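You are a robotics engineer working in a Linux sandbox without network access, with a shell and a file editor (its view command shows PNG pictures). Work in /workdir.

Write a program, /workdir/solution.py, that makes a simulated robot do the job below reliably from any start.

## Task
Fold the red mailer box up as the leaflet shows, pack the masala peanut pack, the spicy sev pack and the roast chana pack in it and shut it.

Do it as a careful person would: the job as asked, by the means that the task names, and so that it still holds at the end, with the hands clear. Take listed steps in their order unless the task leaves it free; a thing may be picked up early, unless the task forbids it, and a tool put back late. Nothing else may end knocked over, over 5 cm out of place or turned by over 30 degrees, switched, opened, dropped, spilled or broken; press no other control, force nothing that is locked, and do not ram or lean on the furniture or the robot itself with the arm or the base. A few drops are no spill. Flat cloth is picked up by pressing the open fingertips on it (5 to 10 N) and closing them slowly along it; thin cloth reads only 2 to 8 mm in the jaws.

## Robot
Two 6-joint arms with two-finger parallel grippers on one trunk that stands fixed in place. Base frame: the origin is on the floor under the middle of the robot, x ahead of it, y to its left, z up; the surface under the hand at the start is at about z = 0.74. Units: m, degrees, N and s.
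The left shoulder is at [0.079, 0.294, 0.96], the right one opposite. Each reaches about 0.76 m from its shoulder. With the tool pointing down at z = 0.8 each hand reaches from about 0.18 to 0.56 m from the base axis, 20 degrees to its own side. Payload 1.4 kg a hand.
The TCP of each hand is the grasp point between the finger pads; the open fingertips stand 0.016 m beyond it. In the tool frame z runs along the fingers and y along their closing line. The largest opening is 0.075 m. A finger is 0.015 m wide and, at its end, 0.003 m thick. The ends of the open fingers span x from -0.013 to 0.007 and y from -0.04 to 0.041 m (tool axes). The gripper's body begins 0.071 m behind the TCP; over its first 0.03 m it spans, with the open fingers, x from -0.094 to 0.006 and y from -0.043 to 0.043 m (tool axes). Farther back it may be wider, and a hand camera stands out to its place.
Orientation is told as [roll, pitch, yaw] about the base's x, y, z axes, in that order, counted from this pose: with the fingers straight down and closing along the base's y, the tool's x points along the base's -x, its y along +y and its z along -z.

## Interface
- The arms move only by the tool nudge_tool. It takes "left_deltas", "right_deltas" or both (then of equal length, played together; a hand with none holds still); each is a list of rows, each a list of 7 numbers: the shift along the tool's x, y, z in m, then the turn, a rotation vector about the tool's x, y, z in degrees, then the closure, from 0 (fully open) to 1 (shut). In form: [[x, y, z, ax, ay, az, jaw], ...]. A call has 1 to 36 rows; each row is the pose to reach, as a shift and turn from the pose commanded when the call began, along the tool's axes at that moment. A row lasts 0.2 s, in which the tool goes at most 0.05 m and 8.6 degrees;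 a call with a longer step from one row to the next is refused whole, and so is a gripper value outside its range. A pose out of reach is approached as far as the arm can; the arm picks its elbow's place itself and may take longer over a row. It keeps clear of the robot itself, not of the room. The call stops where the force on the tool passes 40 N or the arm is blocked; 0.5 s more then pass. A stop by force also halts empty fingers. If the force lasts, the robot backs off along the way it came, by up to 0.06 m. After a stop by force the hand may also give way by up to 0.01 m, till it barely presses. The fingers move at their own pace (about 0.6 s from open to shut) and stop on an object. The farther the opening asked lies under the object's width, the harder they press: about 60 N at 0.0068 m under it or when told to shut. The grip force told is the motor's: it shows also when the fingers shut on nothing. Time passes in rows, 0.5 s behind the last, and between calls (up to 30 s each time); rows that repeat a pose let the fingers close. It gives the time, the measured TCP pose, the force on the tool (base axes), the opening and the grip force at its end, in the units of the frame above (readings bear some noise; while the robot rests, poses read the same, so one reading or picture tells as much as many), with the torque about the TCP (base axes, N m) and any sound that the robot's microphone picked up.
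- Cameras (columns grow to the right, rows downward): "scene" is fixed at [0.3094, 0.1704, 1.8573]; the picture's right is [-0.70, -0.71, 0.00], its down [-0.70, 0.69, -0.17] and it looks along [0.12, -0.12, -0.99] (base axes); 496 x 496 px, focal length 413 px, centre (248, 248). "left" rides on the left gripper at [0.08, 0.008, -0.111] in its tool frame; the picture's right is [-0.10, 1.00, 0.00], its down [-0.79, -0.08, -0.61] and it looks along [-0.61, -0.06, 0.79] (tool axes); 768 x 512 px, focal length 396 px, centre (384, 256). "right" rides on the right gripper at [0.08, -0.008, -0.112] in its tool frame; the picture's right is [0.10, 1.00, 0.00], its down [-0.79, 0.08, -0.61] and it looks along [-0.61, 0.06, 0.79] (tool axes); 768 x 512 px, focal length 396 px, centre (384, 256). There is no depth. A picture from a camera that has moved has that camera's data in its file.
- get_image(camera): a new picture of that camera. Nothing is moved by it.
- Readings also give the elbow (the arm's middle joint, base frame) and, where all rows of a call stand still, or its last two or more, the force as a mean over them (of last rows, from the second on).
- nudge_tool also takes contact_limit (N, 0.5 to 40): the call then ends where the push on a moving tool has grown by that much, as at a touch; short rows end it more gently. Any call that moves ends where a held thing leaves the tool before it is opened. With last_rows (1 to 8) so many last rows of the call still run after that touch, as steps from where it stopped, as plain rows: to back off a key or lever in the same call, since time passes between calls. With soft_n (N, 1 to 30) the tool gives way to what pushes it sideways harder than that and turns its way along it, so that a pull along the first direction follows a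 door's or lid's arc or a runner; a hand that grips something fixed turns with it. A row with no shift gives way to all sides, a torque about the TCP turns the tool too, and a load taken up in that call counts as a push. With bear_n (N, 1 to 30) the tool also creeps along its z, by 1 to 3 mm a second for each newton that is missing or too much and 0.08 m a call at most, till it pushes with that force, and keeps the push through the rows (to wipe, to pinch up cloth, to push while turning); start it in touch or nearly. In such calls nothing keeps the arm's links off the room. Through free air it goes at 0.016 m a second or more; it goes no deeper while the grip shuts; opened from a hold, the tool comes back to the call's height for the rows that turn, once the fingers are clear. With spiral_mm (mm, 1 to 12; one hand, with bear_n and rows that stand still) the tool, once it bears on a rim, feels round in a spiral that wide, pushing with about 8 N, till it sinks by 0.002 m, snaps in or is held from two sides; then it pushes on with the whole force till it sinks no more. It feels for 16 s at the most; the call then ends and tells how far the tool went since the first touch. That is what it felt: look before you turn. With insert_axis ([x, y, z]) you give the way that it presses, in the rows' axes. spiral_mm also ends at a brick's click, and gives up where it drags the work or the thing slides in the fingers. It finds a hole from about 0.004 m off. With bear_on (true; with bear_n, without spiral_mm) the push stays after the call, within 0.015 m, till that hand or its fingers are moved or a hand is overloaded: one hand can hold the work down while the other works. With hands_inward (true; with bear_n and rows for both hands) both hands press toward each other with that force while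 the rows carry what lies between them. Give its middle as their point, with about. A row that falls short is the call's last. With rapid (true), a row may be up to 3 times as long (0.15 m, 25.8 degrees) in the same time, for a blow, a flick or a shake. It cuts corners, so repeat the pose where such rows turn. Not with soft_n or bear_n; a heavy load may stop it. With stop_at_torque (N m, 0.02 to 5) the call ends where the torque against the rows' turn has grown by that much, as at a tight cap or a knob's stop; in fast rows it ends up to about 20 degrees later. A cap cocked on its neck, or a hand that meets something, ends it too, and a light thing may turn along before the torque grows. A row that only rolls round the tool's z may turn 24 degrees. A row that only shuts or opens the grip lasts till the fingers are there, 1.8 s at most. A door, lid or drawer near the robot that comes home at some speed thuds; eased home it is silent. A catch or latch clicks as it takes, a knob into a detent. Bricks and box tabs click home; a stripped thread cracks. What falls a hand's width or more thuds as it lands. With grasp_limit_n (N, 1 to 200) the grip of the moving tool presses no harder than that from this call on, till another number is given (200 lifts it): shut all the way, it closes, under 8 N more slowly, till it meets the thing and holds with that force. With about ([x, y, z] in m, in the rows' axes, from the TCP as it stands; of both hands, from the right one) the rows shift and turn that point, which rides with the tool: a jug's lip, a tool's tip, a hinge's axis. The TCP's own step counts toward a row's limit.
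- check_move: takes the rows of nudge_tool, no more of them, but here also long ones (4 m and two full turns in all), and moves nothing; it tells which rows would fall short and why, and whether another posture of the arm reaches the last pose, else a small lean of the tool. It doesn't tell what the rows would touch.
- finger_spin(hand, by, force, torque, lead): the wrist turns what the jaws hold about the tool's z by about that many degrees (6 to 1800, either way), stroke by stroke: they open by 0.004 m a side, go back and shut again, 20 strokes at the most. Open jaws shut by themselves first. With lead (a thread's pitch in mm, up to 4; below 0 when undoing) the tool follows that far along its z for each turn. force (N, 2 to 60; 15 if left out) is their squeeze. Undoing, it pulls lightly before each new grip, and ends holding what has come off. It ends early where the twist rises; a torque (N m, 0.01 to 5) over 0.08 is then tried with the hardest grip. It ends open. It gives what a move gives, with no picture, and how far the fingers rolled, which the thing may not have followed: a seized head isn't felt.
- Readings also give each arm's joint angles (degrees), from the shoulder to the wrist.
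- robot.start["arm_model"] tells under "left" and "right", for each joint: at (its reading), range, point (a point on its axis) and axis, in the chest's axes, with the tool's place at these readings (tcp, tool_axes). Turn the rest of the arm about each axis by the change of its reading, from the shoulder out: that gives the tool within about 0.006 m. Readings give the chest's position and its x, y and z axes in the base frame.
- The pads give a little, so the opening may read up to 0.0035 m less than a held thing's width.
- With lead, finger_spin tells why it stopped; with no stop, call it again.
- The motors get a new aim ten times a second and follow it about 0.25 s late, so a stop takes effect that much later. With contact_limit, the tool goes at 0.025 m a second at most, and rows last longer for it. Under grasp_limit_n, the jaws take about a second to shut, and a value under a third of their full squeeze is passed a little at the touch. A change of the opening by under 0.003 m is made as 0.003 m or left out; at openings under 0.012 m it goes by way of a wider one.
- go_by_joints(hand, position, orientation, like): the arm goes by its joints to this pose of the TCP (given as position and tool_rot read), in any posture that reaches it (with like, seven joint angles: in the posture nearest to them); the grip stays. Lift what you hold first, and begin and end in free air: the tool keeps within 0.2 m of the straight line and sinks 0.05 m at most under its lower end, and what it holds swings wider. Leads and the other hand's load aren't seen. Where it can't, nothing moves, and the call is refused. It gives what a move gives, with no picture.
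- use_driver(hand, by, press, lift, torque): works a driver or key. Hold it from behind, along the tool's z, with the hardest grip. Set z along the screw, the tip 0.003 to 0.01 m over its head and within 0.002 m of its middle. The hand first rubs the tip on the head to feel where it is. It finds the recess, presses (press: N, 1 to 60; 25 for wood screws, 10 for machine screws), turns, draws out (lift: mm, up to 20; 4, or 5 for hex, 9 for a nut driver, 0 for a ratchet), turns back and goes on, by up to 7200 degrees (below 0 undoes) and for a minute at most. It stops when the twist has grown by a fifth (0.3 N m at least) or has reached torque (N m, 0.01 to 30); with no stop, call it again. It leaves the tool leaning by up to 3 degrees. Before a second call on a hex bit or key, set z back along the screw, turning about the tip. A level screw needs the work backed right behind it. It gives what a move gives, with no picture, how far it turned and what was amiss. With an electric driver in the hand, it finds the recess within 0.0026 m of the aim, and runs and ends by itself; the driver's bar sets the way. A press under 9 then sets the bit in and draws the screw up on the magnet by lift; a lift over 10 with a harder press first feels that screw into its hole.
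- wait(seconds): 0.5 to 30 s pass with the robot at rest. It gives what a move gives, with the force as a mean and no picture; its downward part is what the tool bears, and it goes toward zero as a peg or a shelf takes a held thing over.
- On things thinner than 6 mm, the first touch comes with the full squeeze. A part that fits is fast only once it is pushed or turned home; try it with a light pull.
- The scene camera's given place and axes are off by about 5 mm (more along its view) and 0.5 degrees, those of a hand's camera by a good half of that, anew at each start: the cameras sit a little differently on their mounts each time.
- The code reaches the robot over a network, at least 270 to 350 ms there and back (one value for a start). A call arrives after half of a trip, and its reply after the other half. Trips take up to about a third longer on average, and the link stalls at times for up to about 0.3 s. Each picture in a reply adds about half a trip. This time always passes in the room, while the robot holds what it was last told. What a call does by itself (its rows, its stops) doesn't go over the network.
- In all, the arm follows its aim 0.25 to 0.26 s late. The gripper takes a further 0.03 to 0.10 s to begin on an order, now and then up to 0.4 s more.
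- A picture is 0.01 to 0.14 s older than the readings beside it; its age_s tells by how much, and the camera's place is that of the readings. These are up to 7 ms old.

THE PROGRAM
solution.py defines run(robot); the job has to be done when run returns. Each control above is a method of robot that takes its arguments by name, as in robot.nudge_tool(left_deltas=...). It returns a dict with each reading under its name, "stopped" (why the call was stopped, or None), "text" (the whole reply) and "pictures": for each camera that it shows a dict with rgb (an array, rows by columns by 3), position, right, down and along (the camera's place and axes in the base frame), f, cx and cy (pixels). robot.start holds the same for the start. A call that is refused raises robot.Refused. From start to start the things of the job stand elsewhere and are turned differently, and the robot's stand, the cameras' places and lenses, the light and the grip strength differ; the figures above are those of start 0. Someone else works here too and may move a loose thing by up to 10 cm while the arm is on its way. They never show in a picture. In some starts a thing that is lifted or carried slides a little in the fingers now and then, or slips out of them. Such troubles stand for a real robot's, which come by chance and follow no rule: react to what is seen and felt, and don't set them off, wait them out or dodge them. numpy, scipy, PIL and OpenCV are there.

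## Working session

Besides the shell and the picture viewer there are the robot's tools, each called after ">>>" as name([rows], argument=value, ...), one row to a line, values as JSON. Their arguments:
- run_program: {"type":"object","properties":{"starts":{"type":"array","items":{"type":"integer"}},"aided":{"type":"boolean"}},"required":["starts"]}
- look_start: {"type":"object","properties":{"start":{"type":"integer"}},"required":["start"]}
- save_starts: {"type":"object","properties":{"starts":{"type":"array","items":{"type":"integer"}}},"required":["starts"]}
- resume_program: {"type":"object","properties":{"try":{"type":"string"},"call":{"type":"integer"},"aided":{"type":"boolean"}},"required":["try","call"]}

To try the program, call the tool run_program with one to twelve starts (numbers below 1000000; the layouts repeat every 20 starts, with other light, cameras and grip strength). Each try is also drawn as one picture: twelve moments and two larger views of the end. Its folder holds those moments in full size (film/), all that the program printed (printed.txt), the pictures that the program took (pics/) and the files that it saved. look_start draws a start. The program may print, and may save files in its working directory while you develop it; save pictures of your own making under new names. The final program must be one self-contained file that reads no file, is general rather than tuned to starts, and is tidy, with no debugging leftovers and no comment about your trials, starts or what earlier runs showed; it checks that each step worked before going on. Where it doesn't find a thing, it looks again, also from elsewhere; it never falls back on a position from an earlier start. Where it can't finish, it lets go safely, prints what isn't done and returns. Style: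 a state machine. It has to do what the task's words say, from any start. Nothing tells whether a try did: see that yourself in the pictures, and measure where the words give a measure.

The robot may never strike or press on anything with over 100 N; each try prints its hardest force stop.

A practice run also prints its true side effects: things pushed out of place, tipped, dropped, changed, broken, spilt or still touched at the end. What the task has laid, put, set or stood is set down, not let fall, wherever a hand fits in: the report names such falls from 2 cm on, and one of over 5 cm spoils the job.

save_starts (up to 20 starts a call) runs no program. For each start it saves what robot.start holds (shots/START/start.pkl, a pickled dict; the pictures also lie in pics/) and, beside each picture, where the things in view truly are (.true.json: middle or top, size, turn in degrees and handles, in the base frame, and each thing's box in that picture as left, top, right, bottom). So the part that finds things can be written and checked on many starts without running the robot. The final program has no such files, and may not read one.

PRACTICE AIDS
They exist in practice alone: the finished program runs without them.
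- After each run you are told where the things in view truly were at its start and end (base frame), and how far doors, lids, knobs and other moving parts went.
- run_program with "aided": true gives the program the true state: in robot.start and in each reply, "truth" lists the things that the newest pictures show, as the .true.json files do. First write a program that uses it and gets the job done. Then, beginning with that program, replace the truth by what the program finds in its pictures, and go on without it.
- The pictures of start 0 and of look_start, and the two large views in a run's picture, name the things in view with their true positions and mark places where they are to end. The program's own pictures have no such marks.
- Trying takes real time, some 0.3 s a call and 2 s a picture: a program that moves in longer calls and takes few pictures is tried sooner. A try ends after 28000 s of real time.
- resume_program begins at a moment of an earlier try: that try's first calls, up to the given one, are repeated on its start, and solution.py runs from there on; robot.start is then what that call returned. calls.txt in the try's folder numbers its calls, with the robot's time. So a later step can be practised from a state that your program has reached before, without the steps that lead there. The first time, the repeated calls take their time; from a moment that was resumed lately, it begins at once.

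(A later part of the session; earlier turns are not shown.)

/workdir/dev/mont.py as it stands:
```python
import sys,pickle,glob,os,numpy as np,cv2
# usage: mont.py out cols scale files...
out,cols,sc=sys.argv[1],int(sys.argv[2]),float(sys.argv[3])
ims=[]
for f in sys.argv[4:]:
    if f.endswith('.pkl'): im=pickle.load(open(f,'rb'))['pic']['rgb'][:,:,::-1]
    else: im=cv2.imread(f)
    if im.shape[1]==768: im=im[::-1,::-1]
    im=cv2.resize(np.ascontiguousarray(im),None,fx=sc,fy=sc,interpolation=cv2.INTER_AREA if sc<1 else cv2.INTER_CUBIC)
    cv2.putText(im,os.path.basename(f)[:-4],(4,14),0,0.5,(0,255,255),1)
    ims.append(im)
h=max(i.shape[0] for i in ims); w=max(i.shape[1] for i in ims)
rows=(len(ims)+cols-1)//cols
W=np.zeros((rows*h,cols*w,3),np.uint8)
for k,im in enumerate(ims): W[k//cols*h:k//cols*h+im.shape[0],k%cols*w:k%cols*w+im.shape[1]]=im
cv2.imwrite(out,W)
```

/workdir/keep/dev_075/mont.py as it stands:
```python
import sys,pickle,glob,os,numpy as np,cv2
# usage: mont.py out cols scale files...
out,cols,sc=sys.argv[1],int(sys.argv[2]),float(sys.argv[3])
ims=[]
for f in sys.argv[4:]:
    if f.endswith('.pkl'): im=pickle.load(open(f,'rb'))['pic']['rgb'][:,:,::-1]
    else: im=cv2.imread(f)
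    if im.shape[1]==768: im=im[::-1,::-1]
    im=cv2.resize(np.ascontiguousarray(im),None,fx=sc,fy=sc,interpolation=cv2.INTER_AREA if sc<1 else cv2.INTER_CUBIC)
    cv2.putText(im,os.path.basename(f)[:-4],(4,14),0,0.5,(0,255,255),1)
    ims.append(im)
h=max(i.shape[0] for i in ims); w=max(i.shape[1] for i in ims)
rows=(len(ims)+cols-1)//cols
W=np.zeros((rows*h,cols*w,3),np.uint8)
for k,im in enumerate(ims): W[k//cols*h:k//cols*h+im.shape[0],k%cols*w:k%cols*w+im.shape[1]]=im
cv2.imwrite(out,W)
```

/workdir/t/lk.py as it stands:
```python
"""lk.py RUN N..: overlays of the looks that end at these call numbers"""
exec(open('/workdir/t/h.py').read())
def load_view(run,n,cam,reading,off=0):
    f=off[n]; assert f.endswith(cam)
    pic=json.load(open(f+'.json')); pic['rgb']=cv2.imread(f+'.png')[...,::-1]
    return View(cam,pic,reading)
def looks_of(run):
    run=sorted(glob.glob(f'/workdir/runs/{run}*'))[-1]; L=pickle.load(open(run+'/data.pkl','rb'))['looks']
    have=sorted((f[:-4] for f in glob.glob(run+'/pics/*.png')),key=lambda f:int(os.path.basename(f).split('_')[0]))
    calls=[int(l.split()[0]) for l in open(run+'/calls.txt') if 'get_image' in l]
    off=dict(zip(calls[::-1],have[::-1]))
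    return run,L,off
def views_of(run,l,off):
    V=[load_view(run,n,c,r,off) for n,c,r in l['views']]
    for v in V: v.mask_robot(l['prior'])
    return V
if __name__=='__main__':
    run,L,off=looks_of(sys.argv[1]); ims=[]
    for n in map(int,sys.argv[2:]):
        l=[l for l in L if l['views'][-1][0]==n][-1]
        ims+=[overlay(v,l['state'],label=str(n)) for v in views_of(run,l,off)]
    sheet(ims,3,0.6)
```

```bash
cd /workdir; grep -n "" runs/126_start82/calls.txt | sed -n 330,440p | cut -c1-170; ls runs/126_start82/pics | grep png | tail -70 | tr '\n' ' '
```

```text
330:330 655.6 s nudge_tool
331:331 657.2 s nudge_tool
332:332 658.4 s nudge_tool
333:333 660.1 s nudge_tool
334:334 662.8 s nudge_tool
335:335 663.1 s get_image
336:336 663.5 s get_image
337:337 664.1 s get_image
338:338 671.1 s nudge_tool
339:339 671.5 s get_image
340:340 671.9 s get_image
341:341 675.1 s nudge_tool
342:342 679.1 s nudge_tool
343:343 682.3 s nudge_tool
344:344 683.8 s nudge_tool
345:345 686.8 s nudge_tool
346:346 687.1 s get_image
347:347 687.7 s get_image
348:348 688.1 s get_image
349:349 690.4 s nudge_tool
350:350 690.8 s get_image
351:351 692.6 s nudge_tool
352:352 693.0 s get_image
353:353 695.1 s nudge_tool
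354:354 695.5 s get_image
355:355 698.2 s nudge_tool
356:356 700.9 s nudge_tool
357:357 702.7 s nudge_tool
358:358 705.9 s nudge_tool
359:359 706.3 s get_image
360:360 706.7 s get_image
361:361 709.1 s nudge_tool
362:362 711.8 s nudge_tool
363:363 713.1 s nudge_tool
364:364 715.5 s nudge_tool
365:365 717.2 s nudge_tool
366:366 717.5 s get_image
367:367 720.0 s nudge_tool
368:368 720.3 s get_image
369:369 720.8 s get_image
370:370 721.4 s get_image
371:371 723.7 s nudge_tool
372:372 724.0 s get_image
373:373 725.9 s nudge_tool
374:374 726.2 s get_image
375:375 728.5 s nudge_tool
376:376 728.8 s get_image
377:377 731.7 s nudge_tool
378:378 734.4 s nudge_tool
379:379 736.2 s nudge_tool
380:380 739.5 s nudge_tool
381:381 739.8 s get_image
382:382 740.3 s get_image
383:383 742.8 s nudge_tool
384:384 745.5 s nudge_tool
385:385 746.5 s nudge_tool
386:386 749.0 s nudge_tool
387:387 750.6 s nudge_tool
388:388 750.9 s get_image
389:389 753.5 s nudge_tool
390:390 753.8 s get_image
391:391 754.2 s get_image
392:392 754.8 s get_image
393:393 758.6 s nudge_tool
394:394 759.0 s get_image
395:395 759.4 s get_image
396:396 761.7 s nudge_tool
397:397 764.3 s nudge_tool
398:398 767.0 s nudge_tool
399:399 769.3 s nudge_tool
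400:400 772.0 s nudge_tool
401:401 772.3 s get_image
402:402 774.5 s nudge_tool
403:403 774.9 s get_image
404:404 777.1 s nudge_tool
405:405 777.4 s get_image
406:406 780.3 s nudge_tool
407:407 783.0 s nudge_tool
408:408 784.9 s nudge_tool
409:409 788.1 s nudge_tool
410:410 788.4 s get_image
411:411 788.9 s get_image
412:412 791.4 s nudge_tool
413:413 794.1 s nudge_tool
414:414 795.3 s nudge_tool
415:415 797.7 s nudge_tool
416:416 799.4 s nudge_tool
417:417 803.6 s nudge_tool
418:418 805.7 s nudge_tool
419:419 808.0 s nudge_tool
420:420 810.4 s nudge_tool
421:421 814.5 s nudge_tool
422:422 816.7 s nudge_tool
423:423 819.0 s nudge_tool
424:424 821.0 s nudge_tool
425:425 821.3 s get_image
426:426 823.8 s nudge_tool
427:427 824.1 s get_image
428:428 824.6 s get_image
429:429 825.0 s get_image
430:430 829.2 s nudge_tool
431:431 829.5 s get_image
432:432 830.0 s get_image
433:433 833.9 s nudge_tool
434:434 835.4 s nudge_tool
435:435 837.0 s nudge_tool
436:436 839.9 s nudge_tool
437:437 840.2 s get_image
438:438 840.8 s get_image
439:439 844.0 s nudge_tool
440:440 846.4 s nudge_tool
388_right.png 390_right.png 395_scene.png 396_right.png 402_right.png 404_scene.png 405_left.png 406_right.png 408_scene.png 410_right.png 412_right.png 417_scene.png 418_right.png 424_right.png 426_scene.png 427_left.png 428_right.png 430_scene.png 431_right.png 437_scene.png 439_right.png 441_right.png 446_scene.png 447_right.png 461_right.png 463_scene.png 464_left.png 465_right.png 467_scene.png 468_right.png 473_scene.png 474_left.png 503_scene.png 504_left.png 505_right.png 507_scene.png 508_left.png 509_right.png 511_scene.png 512_right.png 523_scene.png 524_left.png 525_right.png 527_scene.png 528_left.png 529_right.png 531_scene.png 532_right.png 543_scene.png 544_left.png 545_right.png 547_scene.png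 548_left.png 549_right.png 551_scene.png 552_right.png 563_scene.png 564_left.png 565_right.png 567_scene.png 568_left.png 569_right.png 571_scene.png 572_right.png 583_scene.png 584_left.png 585_right.png 587_scene.png 588_left.png 589_right.png 
```

```bash
cd /workdir; grep -n "def \|^class " src/a_arms.py src/b_box.py src/c_see.py; grep -n "def pack_spot" -A75 src/c_see.py
```

```text
src/a_arms.py:18:class Trouble(Exception):
src/a_arms.py:24:def vec(*values):
src/a_arms.py:28:def unit(v):
src/a_arms.py:32:def sind(angle):
src/a_arms.py:36:def cosd(angle):
src/a_arms.py:40:def heading(v):
src/a_arms.py:44:def turn(v):
src/a_arms.py:53:def rot(axis, angle):
src/a_arms.py:57:def turn_of(R):
src/a_arms.py:78:def tool(azimuth, slope, roll=0):
src/a_arms.py:83:def foot(hand):
src/a_arms.py:88:def forward(hand, q):
src/a_arms.py:94:    def link(angle):
src/a_arms.py:109:def inverse(hand, tcp, R):
src/a_arms.py:127:def read_pose(reading, hand):
src/a_arms.py:132:def read_joints(reading, hand):
src/a_arms.py:136:def true_pose(reading, hand, offset):
src/a_arms.py:144:class Aim:
src/a_arms.py:156:    def __post_init__(self):
src/a_arms.py:160:    def tcp(self):
src/a_arms.py:163:    def but(self, **changes):
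src/a_arms.py:166:    def shifted(self, by, **changes):
src/a_arms.py:169:    def turned(self, pivot, R, **changes):
src/a_arms.py:173:def leeway(hand, aim):
src/a_arms.py:179:def drawn_in(hand, aim):
src/a_arms.py:186:def between(first, last, count):
src/a_arms.py:193:class Arms:
src/a_arms.py:196:    def __init__(self, robot):
src/a_arms.py:204:    def width(self, hand):
src/a_arms.py:207:    def here(self, hand, **changes):
src/a_arms.py:212:    def where(self, hand):
src/a_arms.py:215:    def joints(self, hand, aim):
src/a_arms.py:223:        def miss(q):
src/a_arms.py:232:    def command(self, hand, aim):
src/a_arms.py:239:    def rows(self, hand, aims, pace, bend):
src/a_arms.py:248:    def play(self, paths, pace=40, bend=8, rest=0, **options):
src/a_arms.py:255:    def nudge(self, rows, **options):
src/a_arms.py:274:    def send(self, rows, holding=False, **options):
src/a_arms.py:292:    def resume(self, hand, pose):
src/a_arms.py:297:    def move(self, hand, *aims, **how):
src/a_arms.py:300:    def jaws(self, hand, gap, force=200):
src/a_arms.py:304:    def settle(self, hand):
src/a_arms.py:317:    def swing(self, **goals):
src/b_box.py:9:def cut_blank():
src/b_box.py:11:    def mirrored(half):
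src/b_box.py:36:def crease_of(name):
src/b_box.py:48:def fold(angles):
src/b_box.py:58:class Box:
src/b_box.py:61:    def __init__(self, x, y, yaw):
src/b_box.py:65:    def place(self, x, y, yaw):
src/b_box.py:68:    def world(self, point):
src/b_box.py:71:    def local(self, point):
src/b_box.py:74:    def panel(self, name, angles=()):
src/b_box.py:78:    def aim(self, point, R, push=(0, 0, 0), **more):
src/c_see.py:5:def chart_blank():
src/c_see.py:21:def carries(name, panel):
src/c_see.py:26:def corners(x, y, z):
src/c_see.py:51:def possible(state):
src/c_see.py:56:class View:
src/c_see.py:59:    def __init__(self, camera, picture, reading):
src/c_see.py:71:    def mounted(self, state):
src/c_see.py:76:    def eye(self, state, play=0):
src/c_see.py:84:    def pixels(self, points, eye):
src/c_see.py:88:    def rays(self, pixels, eye):
src/c_see.py:91:    def on_level(self, pixel, eye, z):
src/c_see.py:95:    def mask_robot(self, state):
src/c_see.py:113:    def shadow(self, outlines, eye):
src/c_see.py:121:    def cover(self, outlines, eye):
src/c_see.py:125:    def red_ends(self, pixels, ways, reach):
src/c_see.py:138:    def fingertip(self, near):
src/c_see.py:151:class Shape:
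src/c_see.py:154:    def __init__(self, state):
src/c_see.py:162:    def outlines(self):
src/c_see.py:165:    def faces(self, at):
src/c_see.py:169:    def first_hit(self, at, rays):
src/c_see.py:176:    def edges(self, view, eye):
src/c_see.py:178:        def placed(flat):
src/c_see.py:201:    def twists(self):
src/c_see.py:210:def slide(way):
src/c_see.py:214:def twist(point, axis):
src/c_see.py:218:def pulls(view, eye, points, ways):
src/c_see.py:225:def mount_twists(eye):
src/c_see.py:229:def climb(score, start, spread, tries, rng):
src/c_see.py:247:class Eyes:
src/c_see.py:250:    def __init__(self, robot, arms, box):
src/c_see.py:258:    def take(self, camera):
src/c_see.py:263:    def expect(self, angles, doubt=15):
src/c_see.py:268:    def fix(self, angles):
src/c_see.py:274:    def priors(self, slip, tilt):
src/c_see.py:287:    def free_fit(self, views, prior, spread):
src/c_see.py:298:    def best_fit(self, views, priors):
src/c_see.py:303:    def look(self, *cameras, slip=5, tilt=0.2):
src/c_see.py:315:    def find_blank(self, camera):
src/c_see.py:323:    def accept(self, views, fit, least):
src/c_see.py:336:    def search(self, view, state, reach, degrees):
src/c_see.py:350:    def guess(self, views, prior, spread):
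src/c_see.py:358:        def score(state):
src/c_see.py:369:    def fit(self, views, prior, spread):
src/c_see.py:396:    def measure(self, view, shape, state, play, reach):
src/c_see.py:413:    def find_fingers(self, views):
src/c_see.py:439:def pack_spot(name, view, eye):
src/c_see.py:455:def pack_pose(name, view, eye):
src/c_see.py:463:    def misses(x):
439:def pack_spot(name, view, eye):
440-    """The places of the plan that have a pack's colour, and which of them border on the robot."""
441-    pixels = view.pixels(PLAN, eye).astype(np.float32)
442-    rgb = cv2.remap(view.rgb, pixels, None, cv2.INTER_LINEAR)
443-    hidden = cv2.remap(view.hidden, pixels, None, cv2.INTER_NEAREST, borderValue=1)
444-    tint = np.maximum(TINTS[name](*rgb.transpose(2, 0, 1)) / (rgb.max(2) + 12), 0) * (1 - hidden)
445-    peak = np.unravel_index(cv2.GaussianBlur(tint, (0, 0), 10).argmax(), tint.shape)
446-    away = np.linalg.norm(PLAN - PLAN[peak], axis=2)
447-    inside, around = np.percentile(tint[away < 20], 70), np.percentile(tint[(away > 55) & (away < 70)], 75)
448-    mask = cv2.morphologyEx((tint > (inside + around) / 2).astype(np.uint8), cv2.MORPH_OPEN, np.ones((3, 3)))
449-    labels = cv2.connectedComponents(cv2.dilate(mask, np.ones((5, 5))))[1] * mask
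450-    spot = labels == 1 + np.argmax(np.bincount(labels[away < 20], minlength=2)[1:])
451-    spot &= inside > max(0.22, around + 0.1)
452-    return PLAN[spot], cv2.dilate(hidden, np.ones((7, 7)))[spot] > 0
453-
454-
455-def pack_pose(name, view, eye):
456-    """The middle of a lying pack's underside and its heading, or None if it is not in plain view."""
457-    places, bordering = pack_spot(name, view, eye)
458-    if len(places) < 1500:
459-        return None
460-    reaches = places[:, :2] @ COMPASS.T
461-    free = ~bordering[reaches.argmax(0)]
462-
463-    def misses(x):
464-        """By how much the outline is off all round; x ends with the heading and the blur's margin."""
465-        rays = x[:3] + PACK @ rot(EZ, x[3]).T - eye[0]
466-        outline = eye[0] + rays * (places[0, 2] - eye[0][2]) / rays[:, 2:]
467-        return np.r_[((outline[:, :2] @ COMPASS.T).max(0) - x[4] - reaches.max(0)) * free,
468-                     (x[2] - TABLE - 6) / 1.5, 2 * x[4] - 1]
469-
470-    best = min((least_squares(misses, np.r_[places.mean(0)[:2], TABLE + 6, yaw, 0.5], loss='soft_l1')
471-                for yaw in (0, 45, 90, 135)), key=lambda result: result.cost)
472-    if free.sum() < 28 or np.percentile(np.abs(best.fun[:-2]), 80) > 2.5:
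473-        return None
474-    return best.x[:3], best.x[3]
```

```bash
cd /workdir; cat t/mont.py | head -30; python t/mont.py 126_start82 390_right 396_right 402_right 412_right 418_right 424_right 441_right 447_right 461_right
```

```text
import sys
from PIL import Image, ImageDraw
# mont.py RUN name1 name2 ... ; scene pictures are cropped round the box
run=sys.argv[1]; ims=[]
for n in sys.argv[2:]:
    if ':' in n: run,n=n.split(':')
    im=Image.open(f'/workdir/runs/{run}/pics/{n}.png')
    im=im.crop((110,130,335,280)).resize((576,384),Image.LANCZOS) if 'scene' in n else im.resize((576,384))
    ImageDraw.Draw(im).text((4,4),run+' '+n,fill=(0,0,255)); ims.append(im)
c=min(3,len(ims)); W=Image.new('RGB',(576*c,384*((len(ims)+c-1)//c)))
for i,im in enumerate(ims): W.paste(im,(576*(i%c),384*(i//c)))
W.save('/tmp/v.png')
```

View /tmp/v.png

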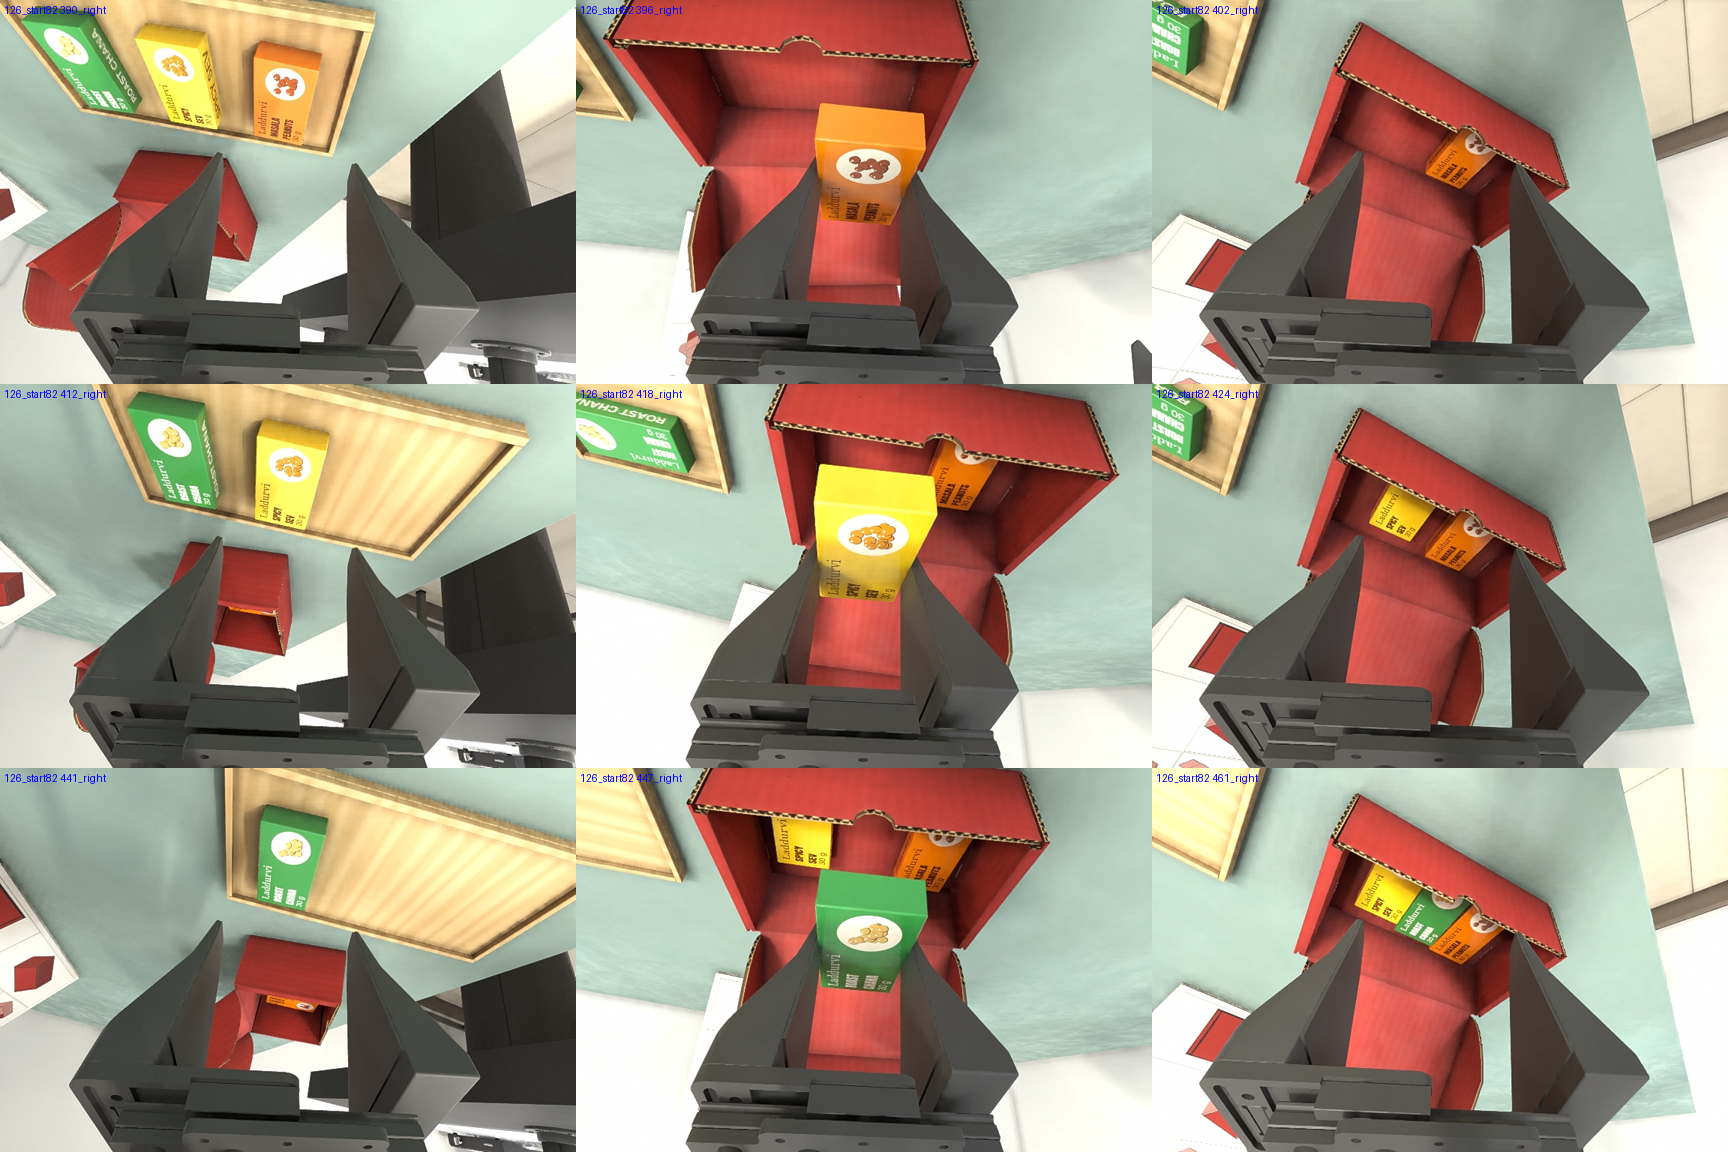

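```bash
cd /workdir; cat t/refit.py; cat t/pk.sh; sed -n 1,140p t/hook*.py 2>/dev/null | cut -c1-190; ls t
```

```text
"""refit.py RUN [n..]: best_fit on the stored priors; prints what changes"""
exec(open('/workdir/t/lk.py').read().split("if __name__")[0])
import multiprocessing as mp
def one(job):
    run,ls,off=job; V=views_of(run,ls[0],off); r,a,b,E=still(0); E.covariance=ls[0]["cov"]; E.fixed={k:v for k,v,s in zip(CREASES,ls[0]["prior"][ANGLES],ls[0]["spread"][6:]) if s==0.5}; log=[]; f0=E.fit
    def fit(*a): f=f0(*a); log.append((round(f.merit),round(f.match,2))); return f
    E.fit=fit; t=time.process_time(); f=E.best_fit(V,[(l['prior'],l['spread']) for l in ls if len(l['views'])==len(V)][:3]); return f,log,time.process_time()-t
if __name__=='__main__':
    run,L,off=looks_of(sys.argv[1]); G={}
    for l in L:
        if not sys.argv[2:] or str(l['views'][-1][0]) in sys.argv[2:]: G.setdefault(l['views'][-1][0],[]).append(l)
    with mp.Pool(2) as p: R=p.map(one,[(run,ls,off) for ls in G.values()])
    for (n,ls),(f,log,t) in zip(G.items(),R):
        ang,b=ls[0]['truth']; bad=[f'{k}:{v:.0f}({ang[k]:.0f})' for k,v in zip(CREASES,f.state[ANGLES]) if k in ang and abs(v-ang[k])>(14 if 'ear' in k or 'top' in k or 'inner' in k else 5)]
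        if bad or len(log)>len(ls) or sys.argv[2:]: print(n,ls[0]['tag'][:10],' '.join(f'{c}/{m:.2f}' for c,m in log),'' if b is None else f.state[POSE][:3]-b[:3],*bad)
#!/bin/bash
sed -n '/stow:[0-9]*\/pack.* r (/h;/reach_floor/,$p' runs/$1*/log.txt | sed 's/  */ /g; s/\[ /[/g' | sed -E 's/(SEE #[0-9]+) [^ ]+ (\[[^]]*\]).*(masa.*)/\1 \2 \3/' | cut -c1-130


# ================================================================= development hooks (not in the final file)
import inspect as _inspect, pickle as _pickle, time as _time, traceback as _tb
np.set_printoptions(precision=1,suppress=True,linewidth=250)
_LOG=open('log.txt','w'); CTX={'n':0,'truth':{},'lags':[],'looks':[]}
_print=print
def log(*a): _print(*a,file=_LOG); _LOG.flush()
TN={'front wall':'front','back wall':'back','lid':'lid','tuck flap':'tuck'}
for _s in HANDS:
    for _a,_b in(('front ear','front ear'),('back ear','back ear'),('outer wall','outer'),('wall top','top'),('inner wall','inner'),('lid wing','wing')): TN[f'{_s} {_a}']=f'{_s} {_b}'
SHORT={n:(n.split()[0][0].upper()+''.join(w[0] for w in n.split()[1:]) if ' ' in n else n) for n in CREASES}
def _tag():
    f=_inspect.currentframe().f_back.f_back; out=[]
    while f:
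        if f.f_code.co_qualname.startswith('Job.') and '<' not in f.f_code.co_qualname: out.append(f'{f.f_code.co_name}:{f.f_lineno-JOB0}')
        f=f.f_back
    return '/'.join(out[:2])
class Counted:
    def __init__(s,robot): s._r=robot
    def __getattr__(s,k):
        v=getattr(s._r,k)
        if k in('start','Refused'): return v
        def call(**a):
            CTX['n']+=1; r=v(**a)
            if k=='get_image':
                CTX['truth'].update({t['name']:t for t in r.get('truth') or []})
            else:
                CTX['truth']={}
                ex={k:v for k,v in r.items() if not any(k==h+'_'+x for h in HANDS for x in ('position','tool_rot','wrist_force','wrist_torque','grip_width','grip_force','joint angles','elbow
                if ex: log('  !',CTX['n'],_tag(),str(ex)[:260])
            return r
        return call
def true_box():
    T=CTX['truth']; ang={TN[n[15:]]:t['now'] for n,t in T.items() if 'now' in t}; b=T.get('red mailer box'); box=CTX['job'].box
    return ang,(vec(b['centre'][0]*1000,b['centre'][1]*1000,box.pose[2]+(b['yaw']+90-box.pose[2]+90)%180-90,b['tilt']) if b else None)
def peek(cam='scene',tag=''):
    if not CFG.get('aided',1): return
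    CTX['job'].eyes.robot.get_image(camera=cam); ang,b=true_box()
    packs=' '.join(f"{n[:4]}{(rot(EZ,-b[2])@(vec(*t['centre'])*1000-vec(b[0],b[1],TABLE))).round().astype(int)}{(t['yaw']-b[2]+45)%90-45:.0f}" for n,t in CTX['truth'].items() if n in TINTS a
    log('  SEE',f"#{CTX['n']}",tag,b,' '.join(f'{SHORT[k]}{v:.0f}' for k,v in ang.items() if abs(v)>.6),packs)
_play,_look,_take,_fit,_jaws=Arms.play,Eyes.look,Eyes.take,Eyes.fit,Arms.jaws
def play(self,paths,**o):
    tag=_tag(); before={h:read_joints(self.reading,h) for h in HANDS}; sent=dict(self.sent); rows={h:self.rows(h,a,o.get('pace',40),o.get('bend',8)) for h,a in paths.items()}
    try: return _play(self,paths,**o)
    finally:
        box=CTX['job'].box; free=_inspect.currentframe().f_back.f_code.co_name=='swing'
        for h in paths:
            w=self.where(h); e=box.R.T@(w-self.aim[h].point); q,qc=read_joints(self.reading,h),inverse(h,*self.sent[h])
            CTX['lags'].append(dict(hand=h,tag=tag,free=free,q=q,before=before[h],path=np.array([inverse(h,*sent[h])]+[inverse(h,p,R) for p,R,_ in rows[h]]),push=self.aim[h].push,F=self.read
            log(f"{'s' if free else 'm'} #{CTX['n']} {tag} {h[0]} at{box.local(w).round().astype(int)} e{e.round().astype(int)} w{self.width(h):.0f}")
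        for k,cam in CFG.get('peek',{}).items():
            if not free and tag.startswith(k): peek(cam if cam!='hand' else list(paths)[0],tag)
def jaws(self,hand,*a):
    r=_jaws(self,hand,*a); log(f"j #{CTX['n']} {_tag()} {hand[0]} {a} w{self.width(hand):.1f}"); return r
def take(self,camera):
    v=_take(self,camera); v.n=CTX['n']; return v
def fit(self,views,prior,spread):
    r=_fit(self,views,prior,spread); CTX['match']=CTX.get('match','')+f' {r[0]:.2f}'
    CTX['looks'].append(dict(views=[(v.n,v.camera,{k:x for k,x in v.reading.items() if k not in('pictures','arm_model','truth','text')}) for v in views],prior=prior,spread=spread,cov=self.co
def look(self,*c,**k):
    CTX['match']=''; unsure=[n for n,d in self.doubt.items() if d>3.01]
    try: return _look(self,*c,**k)
    finally:
        ang,b=true_box(); A=self.box.angles
        s=' '.join(f'{SHORT[n]}{A[n]:.0f}'+(f'({ang[n]:.0f})' if n in ang and abs(ang[n]-A[n])>2 else '')+(f'~{self.doubt[n]:.0f}' if self.doubt[n]>3.5 else '') for n in CREASES if n in unsu
        log(f"L #{CTX['n']} {_tag()} {''.join(x[0] for x in c)}{CTX['match']} {self.box.pose.round().astype(int)}",'' if b is None else f'd{self.box.pose-b[:3]}'+(f' tilt{b[3]}' if b[3] else
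Arms.play,Eyes.look,Eyes.take,Eyes.fit,Arms.jaws=play,look,take,fit,jaws
def _dump(job):
    plain=lambda o:{k:v for k,v in vars(o).items() if k not in('robot','arms','box','eyes','views','taken_at')}
    a=plain(job.arms); a['aim']={h:vars(x) for h,x in a['aim'].items()}; a['reading']={k:v for k,v in a['reading'].items() if k not in('pictures','arm_model')}
    return dict(n=CTX['n'],arms=a,box=plain(job.box),eyes=plain(job.eyes),job=plain(job))
_init,_run,_bring=Job.__init__,run,Job.bring_box
INDEX={s.name:k for k,s in enumerate(s for s in STATES if 'again' not in s.name)}
def init(self,robot):
    _init(self,robot); CTX['job']=self
    if CFG.get('resume'):
        d=_pickle.load(open('/workdir/runs/%s/state%s.pkl'%CFG['resume'][:2],'rb')); CTX['n']=d['n']; K=CFG['resume'][-1]
        self.found,self.creased,self.packed=K>0,K>11,set(list(TINTS)[:max(0,K-12)])
        for o,k in((self.arms,'arms'),(self.box,'box'),(self.eyes,'eyes'),(self,'job')): vars(o).update(d[k])
        self.arms.aim={h:Aim(**x) for h,x in self.arms.aim.items()}; exec(CFG.get('set',''))
def bring(job,pose):
    name=_inspect.currentframe().f_back.f_locals['state'].name; k=INDEX.get(name,-1); seen=CTX.setdefault('dumped',Counter())
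    log(f"== {k if k>=0 else 99} {name} #{CTX['n']} t{job.arms.reading['time']:.0f} real{_time.time()-T0:.0f}")
    _pickle.dump(_dump(job),open(f"state{k if k>=0 else 99}{'_%d'%seen[k] if seen[k] else ''}.pkl",'wb')); seen[k]+=1
    if k>CFG.get('last',99): raise StopIteration
    _bring(job,pose)
Job.__init__,Job.bring_box=init,bring
def print(*a): log('  PRINT',*a); _print(*a)
T0=_time.time()
if CFG.get('resume'): STATES=([s for s in STATES if INDEX.get(s.name)==CFG['resume'][-1]][0]._replace(is_done=lambda job:True),)+STATES
TRIES=CFG.get('tries',TRIES)
def run(robot):
    try: _run(Counted(robot)); log('END')
    except StopIteration: log('STOP')
    except Exception: log(_tb.format_exc()); raise
    finally:
        j=CTX['job']; log(f"t{j.arms.reading['time']:.0f} real{_time.time()-T0:.0f} calls{CTX['n']} off",j.arms.offset['left'],j.arms.offset['right'])
        _pickle.dump({k:CTX[k] for k in('lags','looks')},open('data.pkl','wb'))
ang.py
bench.py
bk.py
dry.py
dryall.sh
ed.py
fk.sh
g1.py
g2.py
h.py
hook.py
hs.py
lg.sh
lk.py
mk.sh
mont.py
p0.py
p1.py
pk.sh
refit.py
s1.py
seat.py
set9.txt
sh.py
sh2.py
smoke.py
stray.py
sum.py
tr.py
wing.py
zoom.py
```

```bash
cd /workdir; sed -n 30,125p src/c_see.py; sed -n 247,322p src/c_see.py; sed -n 428,438p src/c_see.py
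```

```text
OUTLINES = [np.c_[outline, np.zeros(len(outline))] for _, _, outline in PANELS.values()]
CHART, RIM_PANEL, RIM, RIM_OUT, RIM_CUT = chart_blank()
CARRIED = np.array([[carries(name, panel) for name in CREASES] for panel in NAMES])
BALL = np.array([unit(v) for v in corners(*[(-1, 0, 1)] * 3) if v.any()])
FINGER = np.r_[corners((-6, 6), (0, 3), 16), corners(-80, (0, 8), -45), corners(6, (0, 24), -45),
               corners((-95, 6), (0, 24), -58)]
GRIPPER = (corners((-95, 8), (-46, 46), (-60, -88)), corners((-74, -14), (-30, 30), (-85, -195)),
           np.r_[corners((66, 102), (-24, 24), (-133, -100)), corners(-15, (-6, 6), -120)])
FINGER_ENDS = np.array([(5, -39.5, 16), (5, 39.5, 16)])

# What a look estimates, as parts of one vector: each camera's seat on its mount (shift and turn),
# each arm's joint offsets, their play at that moment, the pose of the box and its creases.
MOUNT = {'scene': slice(0, 6), 'left': slice(6, 12), 'right': slice(12, 18)}
OFFSET = {'left': slice(18, 24), 'right': slice(24, 30)}
LASTING = 30
POSE, ANGLES = slice(30, 36), slice(36, 36 + len(CREASES))
PLAY = vec(0.3, 0.25, 0.3, 0.5, 0.5, 0.5)
DRIFT = np.diag(np.r_[np.zeros(18), PLAY, PLAY] ** 2) / 16
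BEND_LIMITS = np.array([{'lid': (-70, 93), 'tuck': (-15, 125)}.get(name, (-60, 125)) for name in CREASES]).T


def possible(state):
    """The state with each crease kept to the angles at which it can rest."""
    return np.r_[state[:ANGLES.start], np.clip(state[ANGLES], *BEND_LIMITS), state[ANGLES.stop:]]


class View:
    """A picture: where its camera is said to be, how red each pixel is, and which the robot hides."""

    def __init__(self, camera, picture, reading):
        self.camera, self.reading = camera, reading
        self.rgb = cv2.GaussianBlur(picture['rgb'].astype(np.float32), (0, 0), 0.8)
        r, g, b = self.rgb.transpose(2, 0, 1)
        self.red = np.clip((r - g - np.abs(g - b)) / (r + 12), 0, 1)
        self.f, self.centre = picture['f'], vec(picture['cx'], picture['cy']) - 0.5
        self.seat = vec(*picture['position']) * 1000, np.c_[picture['right'], picture['down'], picture['along']]
        if camera in HANDS:
            p, R = read_pose(reading, camera)
            self.seat = R.T @ (self.seat[0] - p), R.T @ self.seat[1]
        self.scale = 4 if camera in HANDS else 1

    def mounted(self, state):
        """The camera's place and axes on what carries it."""
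        (at, axes), error = self.seat, state[MOUNT[self.camera]]
        return at + axes @ error[:3], axes @ turn(error[3:])

    def eye(self, state, play=0):
        """The camera's place and axes in the room."""
        at, axes = self.mounted(state)
        if self.camera not in HANDS:
            return at, axes
        p, R = true_pose(self.reading, self.camera, state[OFFSET[self.camera]] + play)
        return p + R @ at, R @ axes

    def pixels(self, points, eye):
        seen = (points - eye[0]) @ eye[1]
        return self.centre + self.f * seen[..., :2] / np.maximum(seen[..., 2:], 5)

    def rays(self, pixels, eye):
        return np.c_[(pixels - self.centre) / self.f, np.ones(len(pixels))] @ eye[1].T

    def on_level(self, pixel, eye, z):
        ray = self.rays([pixel], eye)[0]
        return eye[0] + ray * (z - eye[0][2]) / ray[2]

    def mask_robot(self, state):
        """Mark the pixels that the arms may hide, and weigh the others as card or not card."""
        eye, self.hidden = self.eye(state), np.zeros(self.red.shape, np.uint8)
        for hand in HANDS:
            p, R = true_pose(self.reading, hand, state[OFFSET[hand]])
            finger = FINGER + (0, self.reading[hand + '_grip_width'] * 500, 0)
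            parts = [p + part @ R.T for part in (finger, finger * (1, -1, 1), *GRIPPER)]
            joints, axes = forward(hand, read_joints(self.reading, hand))[2:]
            joints[5] += 70 * SIDE[hand] * axes[4]  # the wrist's motor
            parts += [np.r_[a + 45 * BALL, b + 45 * BALL] for a, b in zip(joints[1:], joints[2:])]
            for part in parts[:3] if hand == self.camera else parts:
                part = (part[:, None] + BALL * (2.5 if hand == self.camera else 10)).reshape(-1, 3)
                part = part[(part - eye[0]) @ eye[1][:, 2] > 12]
                if len(part) > 2:
                    cv2.fillConvexPoly(self.hidden, cv2.convexHull(self.pixels(part, eye).astype(np.int32)), 1)
        self.weight = cv2.resize(np.clip((self.red - 0.33) * 8, -1, 1) * (1 - self.hidden), None,
                                 fx=1 / self.scale, fy=1 / self.scale, interpolation=cv2.INTER_AREA)

    def shadow(self, outlines, eye):
        """The small picture's pixels that these flat shapes cover."""
        image = np.zeros(self.weight.shape, np.uint8)
        pixels = ((self.pixels(np.concatenate(outlines), eye) + 0.5) / self.scale - 0.5) * 8
        for polygon in np.split(np.clip(pixels, -3e4, 3e4).astype(np.int32), np.cumsum([*map(len, outlines)])[:-1]):
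            cv2.fillPoly(image, [polygon], 1, shift=3)
        return image

    def cover(self, outlines, eye):
        """How well the shapes cover what is red and nothing else."""
        return float(np.vdot(self.shadow(outlines, eye), self.weight))

    def red_ends(self, pixels, ways, reach):
class Eyes:
    """Fits the folded blank to pictures, and learns on the way how cameras and joints are off."""

    def __init__(self, robot, arms, box):
        self.robot, self.arms, self.box = robot, arms, box
        self.rng = np.random.default_rng(0)
        self.errors = np.zeros(LASTING)
        hand_mount, joints = (3, 3, 5, 0.3, 0.3, 0.3), (1, 1, 1.3, 2.5, 2.5, 2.5)
        self.covariance = np.diag(np.r_[5, 5, 9, 0.5, 0.5, 0.5, hand_mount, hand_mount, joints, joints] ** 2)
        self.doubt, self.expected, self.fixed, self.views = dict.fromkeys(CREASES, 0.3), {}, {}, {}

    def take(self, camera):
        view = View(camera, self.robot.get_image(camera=camera)['pictures'][camera], self.arms.reading)
        view.mask_robot(self.errors)
        return view

    def expect(self, angles, doubt=15):
        """Note where some creases should be after the coming moves, and by how much they may not be."""
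        self.expected.update(angles)
        self.doubt.update(dict.fromkeys(angles, doubt))

    def fix(self, angles):
        """Note creases that are locked for good."""
        self.fixed.update(angles)
        self.box.angles.update(angles)
        self.expect(angles, 0.5)

    def priors(self, slip, tilt):
        """State and spread as expected; after a big fold also as if it had come off by half or not at all."""
        seen, hoped, doubt = (vec(*values.values()) for values in (
            self.box.angles, {**self.box.angles, **self.expected}, self.doubt))
        shapes, change = [(hoped, doubt)], np.abs(hoped - seen)
        if change.max() > 40:
            shapes += [(angles, np.maximum(doubt, 25 * (change > 10))) for angles in ((seen + hoped) / 2, seen)]
        for angles, doubt in shapes:
            back = angles[list(CREASES).index('back')]
            tip = back / 2 * (4 < back < 45)  # the lid's weight may tip the box onto its back wall
            yield (np.r_[self.errors, self.box.pose, 0, 0, tip, angles],
                   np.r_[slip, slip, slip / 2, tilt, tilt, max(tilt, 1.4 * tip), doubt])

    def free_fit(self, views, prior, spread):
        """Fit, and set panels free whose edges are not where they should be, as long as that helps."""
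        best, loose = self.fit(views, prior, spread), [name not in self.fixed for name in CREASES]
        while (freedom := (20 * best.stray[1:] + 10 * CARRIED[best.stray].any(0)) * loose).any():
            spread = np.maximum(spread, np.r_[np.zeros(6), freedom])
            fit = self.fit(views, prior, spread)
            if fit.merit < best.merit + CLEARLY or fit.match < best.match:
                break
            best = fit
        return best

    def best_fit(self, views, priors):
        """The fit from the first prior, unless another one is clearly better."""
        first, *others = (self.free_fit(views, *prior) for prior in priors)
        return max([first] + [fit for fit in others if fit.merit > first.merit + CLEARLY], key=lambda fit: fit.merit)

    def look(self, *cameras, slip=5, tilt=0.2):
        """Bring the box up to date, and return how far it was from where it was taken to be."""
        views, before = [self.take(camera) for camera in cameras], self.box.pose
        fit = self.best_fit(views, self.priors(slip, tilt))
        if fit.match < 0.65:
            if 'scene' not in cameras:
                views.insert(0, self.take('scene'))
            moved = [(self.search(views[0], prior, 140, 45), spread) for prior, spread in self.priors(8, tilt)]
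            fit = self.best_fit(views, [*self.priors(slip, tilt), *moved])
        self.accept(views, fit, 0.45)
        return np.linalg.norm((self.box.pose - before) * (1, 1, 2))

    def find_blank(self, camera):
        """Find the flat blank anywhere in a camera's picture."""
        view, (prior, spread) = self.take(camera), next(self.priors(8, 0.1))
        prior[POSE][:2] = 400, 170
        for reach in (500, 60):
            prior = self.search(view, prior, reach, 180)
        self.accept([view], self.fit([view], prior, spread), 0.6)



# The colour of each pack, as a measure that is higher on it than on tray, table, box and the others.
TINTS = {'masala peanut pack': lambda r, g, b: np.minimum(r - g, 1.5 * (g - b)),
         'spicy sev pack': lambda r, g, b: g - b - np.abs(r - g),
         'roast chana pack': lambda r, g, b: g - np.maximum(r, b)}
PACK = corners((-39, 39), (-21, 21), (0, 18))
PLAN = np.stack(np.meshgrid(np.arange(180, 700.0), np.arange(-520, 480.0), TABLE + 22, indexing='ij'), -1)[:, :, 0]
COMPASS = np.array([(cosd(a), sind(a)) for a in range(0, 360, 10)])
```

```bash
cd /workdir; cat t/lk.py | cut -c1-220 | head -30; ls -d runs/1[12]* | tr '\n' ' '; sed -n 127,142p src/a_arms.py; t/pk.sh 123_start76 | head -50
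```

```text
"""lk.py RUN N..: overlays of the looks that end at these call numbers"""
exec(open('/workdir/t/h.py').read())
def load_view(run,n,cam,reading,off=0):
    f=off[n]; assert f.endswith(cam)
    pic=json.load(open(f+'.json')); pic['rgb']=cv2.imread(f+'.png')[...,::-1]
    return View(cam,pic,reading)
def looks_of(run):
    run=sorted(glob.glob(f'/workdir/runs/{run}*'))[-1]; L=pickle.load(open(run+'/data.pkl','rb'))['looks']
    have=sorted((f[:-4] for f in glob.glob(run+'/pics/*.png')),key=lambda f:int(os.path.basename(f).split('_')[0]))
    calls=[int(l.split()[0]) for l in open(run+'/calls.txt') if 'get_image' in l]
    off=dict(zip(calls[::-1],have[::-1]))
    return run,L,off
def views_of(run,l,off):
    V=[load_view(run,n,c,r,off) for n,c,r in l['views']]
    for v in V: v.mask_robot(l['prior'])
    return V
if __name__=='__main__':
    run,L,off=looks_of(sys.argv[1]); ims=[]
    for n in map(int,sys.argv[2:]):
        l=[l for l in L if l['views'][-1][0]==n][-1]
        ims+=[overlay(v,l['state'],label=str(n)) for v in views_of(run,l,off)]
    sheet(ims,3,0.6)
runs/110_start24 runs/111_start40 runs/111_start41 runs/111_start42 runs/111_start43 runs/111_start49 runs/111_start50 runs/111_start51 runs/111_start52 runs/112_start44 runs/112_start45 runs/112_start46 runs/112_start47 runs/112_start48 runs/112_start53 runs/112_start54 runs/112_start55 runs/112_start56 runs/112_start57 runs/113_start44 runs/113_start54 runs/113_start56 runs/114_start41 runs/114_start44 runs/114_start54 runs/114_start56 runs/115_start56 runs/116_start44 runs/116_start48 runs/116_start54 runs/116_start56 runs/116_start58 runs/116_start59 runs/116_start60 runs/116_start61 runs/116_start62 runs/116_start63 runs/117_start44 runs/117_start61 runs/117_start64 runs/117_start65 runs/117_start66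 runs/117_start67 runs/117_start68 runs/117_start69 runs/117_start70 runs/117_start71 runs/118_start44 runs/118_start64 runs/118_start67 runs/118_start70 runs/118_start72 runs/118_start73 runs/118_start74 runs/118_start75 runs/119_start44 runs/119_start64 runs/119_start76 runs/119_start77 runs/119_start78 runs/119_start79 runs/120_start79 runs/121_start79 runs/122_start79 runs/123_start44 runs/123_start64 runs/123_start76 runs/123_start77 runs/123_start80 runs/123_start81 runs/124_start79 runs/125_start79 runs/126_start82 runs/126_start83 runs/126_start84 runs/126_start85 runs/126_start86 def read_pose(reading, hand):
    R = Rotation.from_euler('xyz', reading[hand + '_tool_rot'], degrees=True).as_matrix() @ DOWN
    return vec(*reading[hand + '_position']) * 1000, R


def read_joints(reading, hand):
    return np.delete(reading[hand + '_joint angles'], 2)


def true_pose(reading, hand, offset):
    """The pose of the tool, given how far each joint is from its reading."""
    q, (p, R) = read_joints(reading, hand), read_pose(reading, hand)
    (p0, R0), (p1, R1) = forward(hand, q)[:2], forward(hand, q + offset)[:2]
    return p + p1 - p0, R1 @ R0.T @ R


m #409 reach_floor:772/stow:787 r at[-5 32 80] e[-3 -1 0] w41
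m #410 reach_floor:774/stow:787 r at[1 32 7] e[-5 -1 0] w41
j #411 stow:788/pack:823 r (46.9,) w47.1
m #412 leave_box:781/stow:789 r at[-29 34 123] e[1 1 -2] w47
 SEE #413 [434. 56. 22. 0.] masa[-2 34 12]0 spic[-80 -207 17]43 roas[-28 -262 17]-44
s #414 is_in_box:812/pack:827 r at[-1 0 -2] e[-1 0 -2] w75
s #416 park:126/inspect:129 l at[121 355 207] e[0 -2 2] w75
s #416 park:126/inspect:129 r at[-194 -220 205] e[3 -1 0] w75
L #419 inspect:133 slr 0.90 [422 65 24] d[-12. 9. 1.5] Lt86(81) Rt86(80)
== 13 pack the spicy sev pack #419 t816 real1035
s #420 park:126/pack:821 r at[-195 -222 205] e[1 -2 0] w75
s #422 find_pack:733/pick:741 r at[-70 -197 22] e[-1 0 0] w75
s #424 pick:743/pack:822 r at[-118 -223 98] e[1 -2 -1] w64
m #426 pick:751/pack:822 r at[-77 -204 10] e[1 -1 3] w64
j #427 pick:757/pack:822 r (0, 16) w40.9
m #428 pick:759/pack:822 r at[-80 -203 113] e[-2 -1 -4] w41
s #429 hover:140/stow:785 r at[-31 -33 125] e[-1 0 0] w41
L #431 confirm:136/hover:141 sr 0.91 [422 65 24] d[-11.9 9. 1.7] Lt86(81) Rt86(80)
m #432 reach_floor:772/stow:787 r at[-4 -33 80] e[-2 0 0] w41
m #433 reach_floor:774/stow:787 r at[1 -33 7] e[-5 0 0] w41
j #434 stow:788/pack:823 r (46.9,) w46.8
m #435 leave_box:781/stow:789 r at[-29 -32 122] e[1 1 -3] w47
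 SEE #436 [434. 57. 22. 0.] masa[-2 34 12]0 spic[-5 -33 12]0 roas[-28 -264 17]-44
s #437 is_in_box:812/pack:827 r at[1 2 1] e[1 2 1] w75
s #439 park:126/inspect:129 l at[121 355 206] e[0 -1 1] w75
s #439 park:126/inspect:129 r at[-194 -221 205] e[2 -2 0] w75
L #442 inspect:133 slr 0.91 [422 66 23] d[-12. 8.8 1.3] Lt86(81) Rt86(80)
== 14 pack the roast chana pack #442 t849 real1069
s #443 hover:140/make_room:793 r at[-32 0 125] e[-2 0 0] w0
L #445 confirm:136/hover:141 sr 0.92 [422 66 24] d[-12. 9.3 1.7] Lt86(81) Rt86(80)
m #446 reach_floor:772/make_room:794 r at[-4 0 82] e[-2 0 2] w0
m #447 reach_floor:774/make_room:794 r at[2 0 5] e[-4 0 -2] w0
m #448 make_room:796/pack:820 r at[6 0 7] e[0 0 0] w40
m #449 leave_box:781/make_room:798 r at[-29 2 123] e[1 2 -2] w40
 SEE #450 [435. 57. 22. 0.] masa[-2 53 12]-1 spic[-3 -48 12]2 roas[-29 -263 17]-44
s #451 park:126/pack:821 r at[-195 -220 205] e[3 1 0] w75
s #453 find_pack:733/pick:741 r at[-22 -254 24] e[-1 2 2] w75
s #455 pick:743/pack:822 r at[-67 -282 97] e[0 -1 -1] w64
m #457 pick:751/pack:822 r at[-25 -261 11] e[1 -2 4] w64
j #458 pick:757/pack:822 r (0, 16) w41.2
m #459 pick:759/pack:822 r at[-29 -259 112] e[-3 0 -5] w41
s #460 hover:140/stow:785 r at[-32 0 125] e[-2 0 0] w41
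L #462 confirm:136/hover:141 sr 0.91 [422 66 24] d[-12.7 9. 1.8] Lt86(81) Rt86(80)
m #463 reach_floor:772/stow:787 r at[-5 0 80] e[-3 0 0] w41
m #464 reach_floor:774/stow:787 r at[0 -1 5] e[-6 -1 -1] w41
j #465 stow:788/pack:823 r (47.2,) w47.1
m #466 leave_box:781/stow:789 r at[-28 0 123] e[2 0 -2] w47
 SEE #467 [435. 56. 22. 0.] masa[-2 54 12]-1 spic[-3 -55 12]3 roas[-5 1 12]1
s #468 close_up:805/pack:825 r at[-37 26 123] e[0 1 -2] w0
m #469 close_up:806/pack:825 r at[-4 85 14] e[-3 -3 0] w0
```

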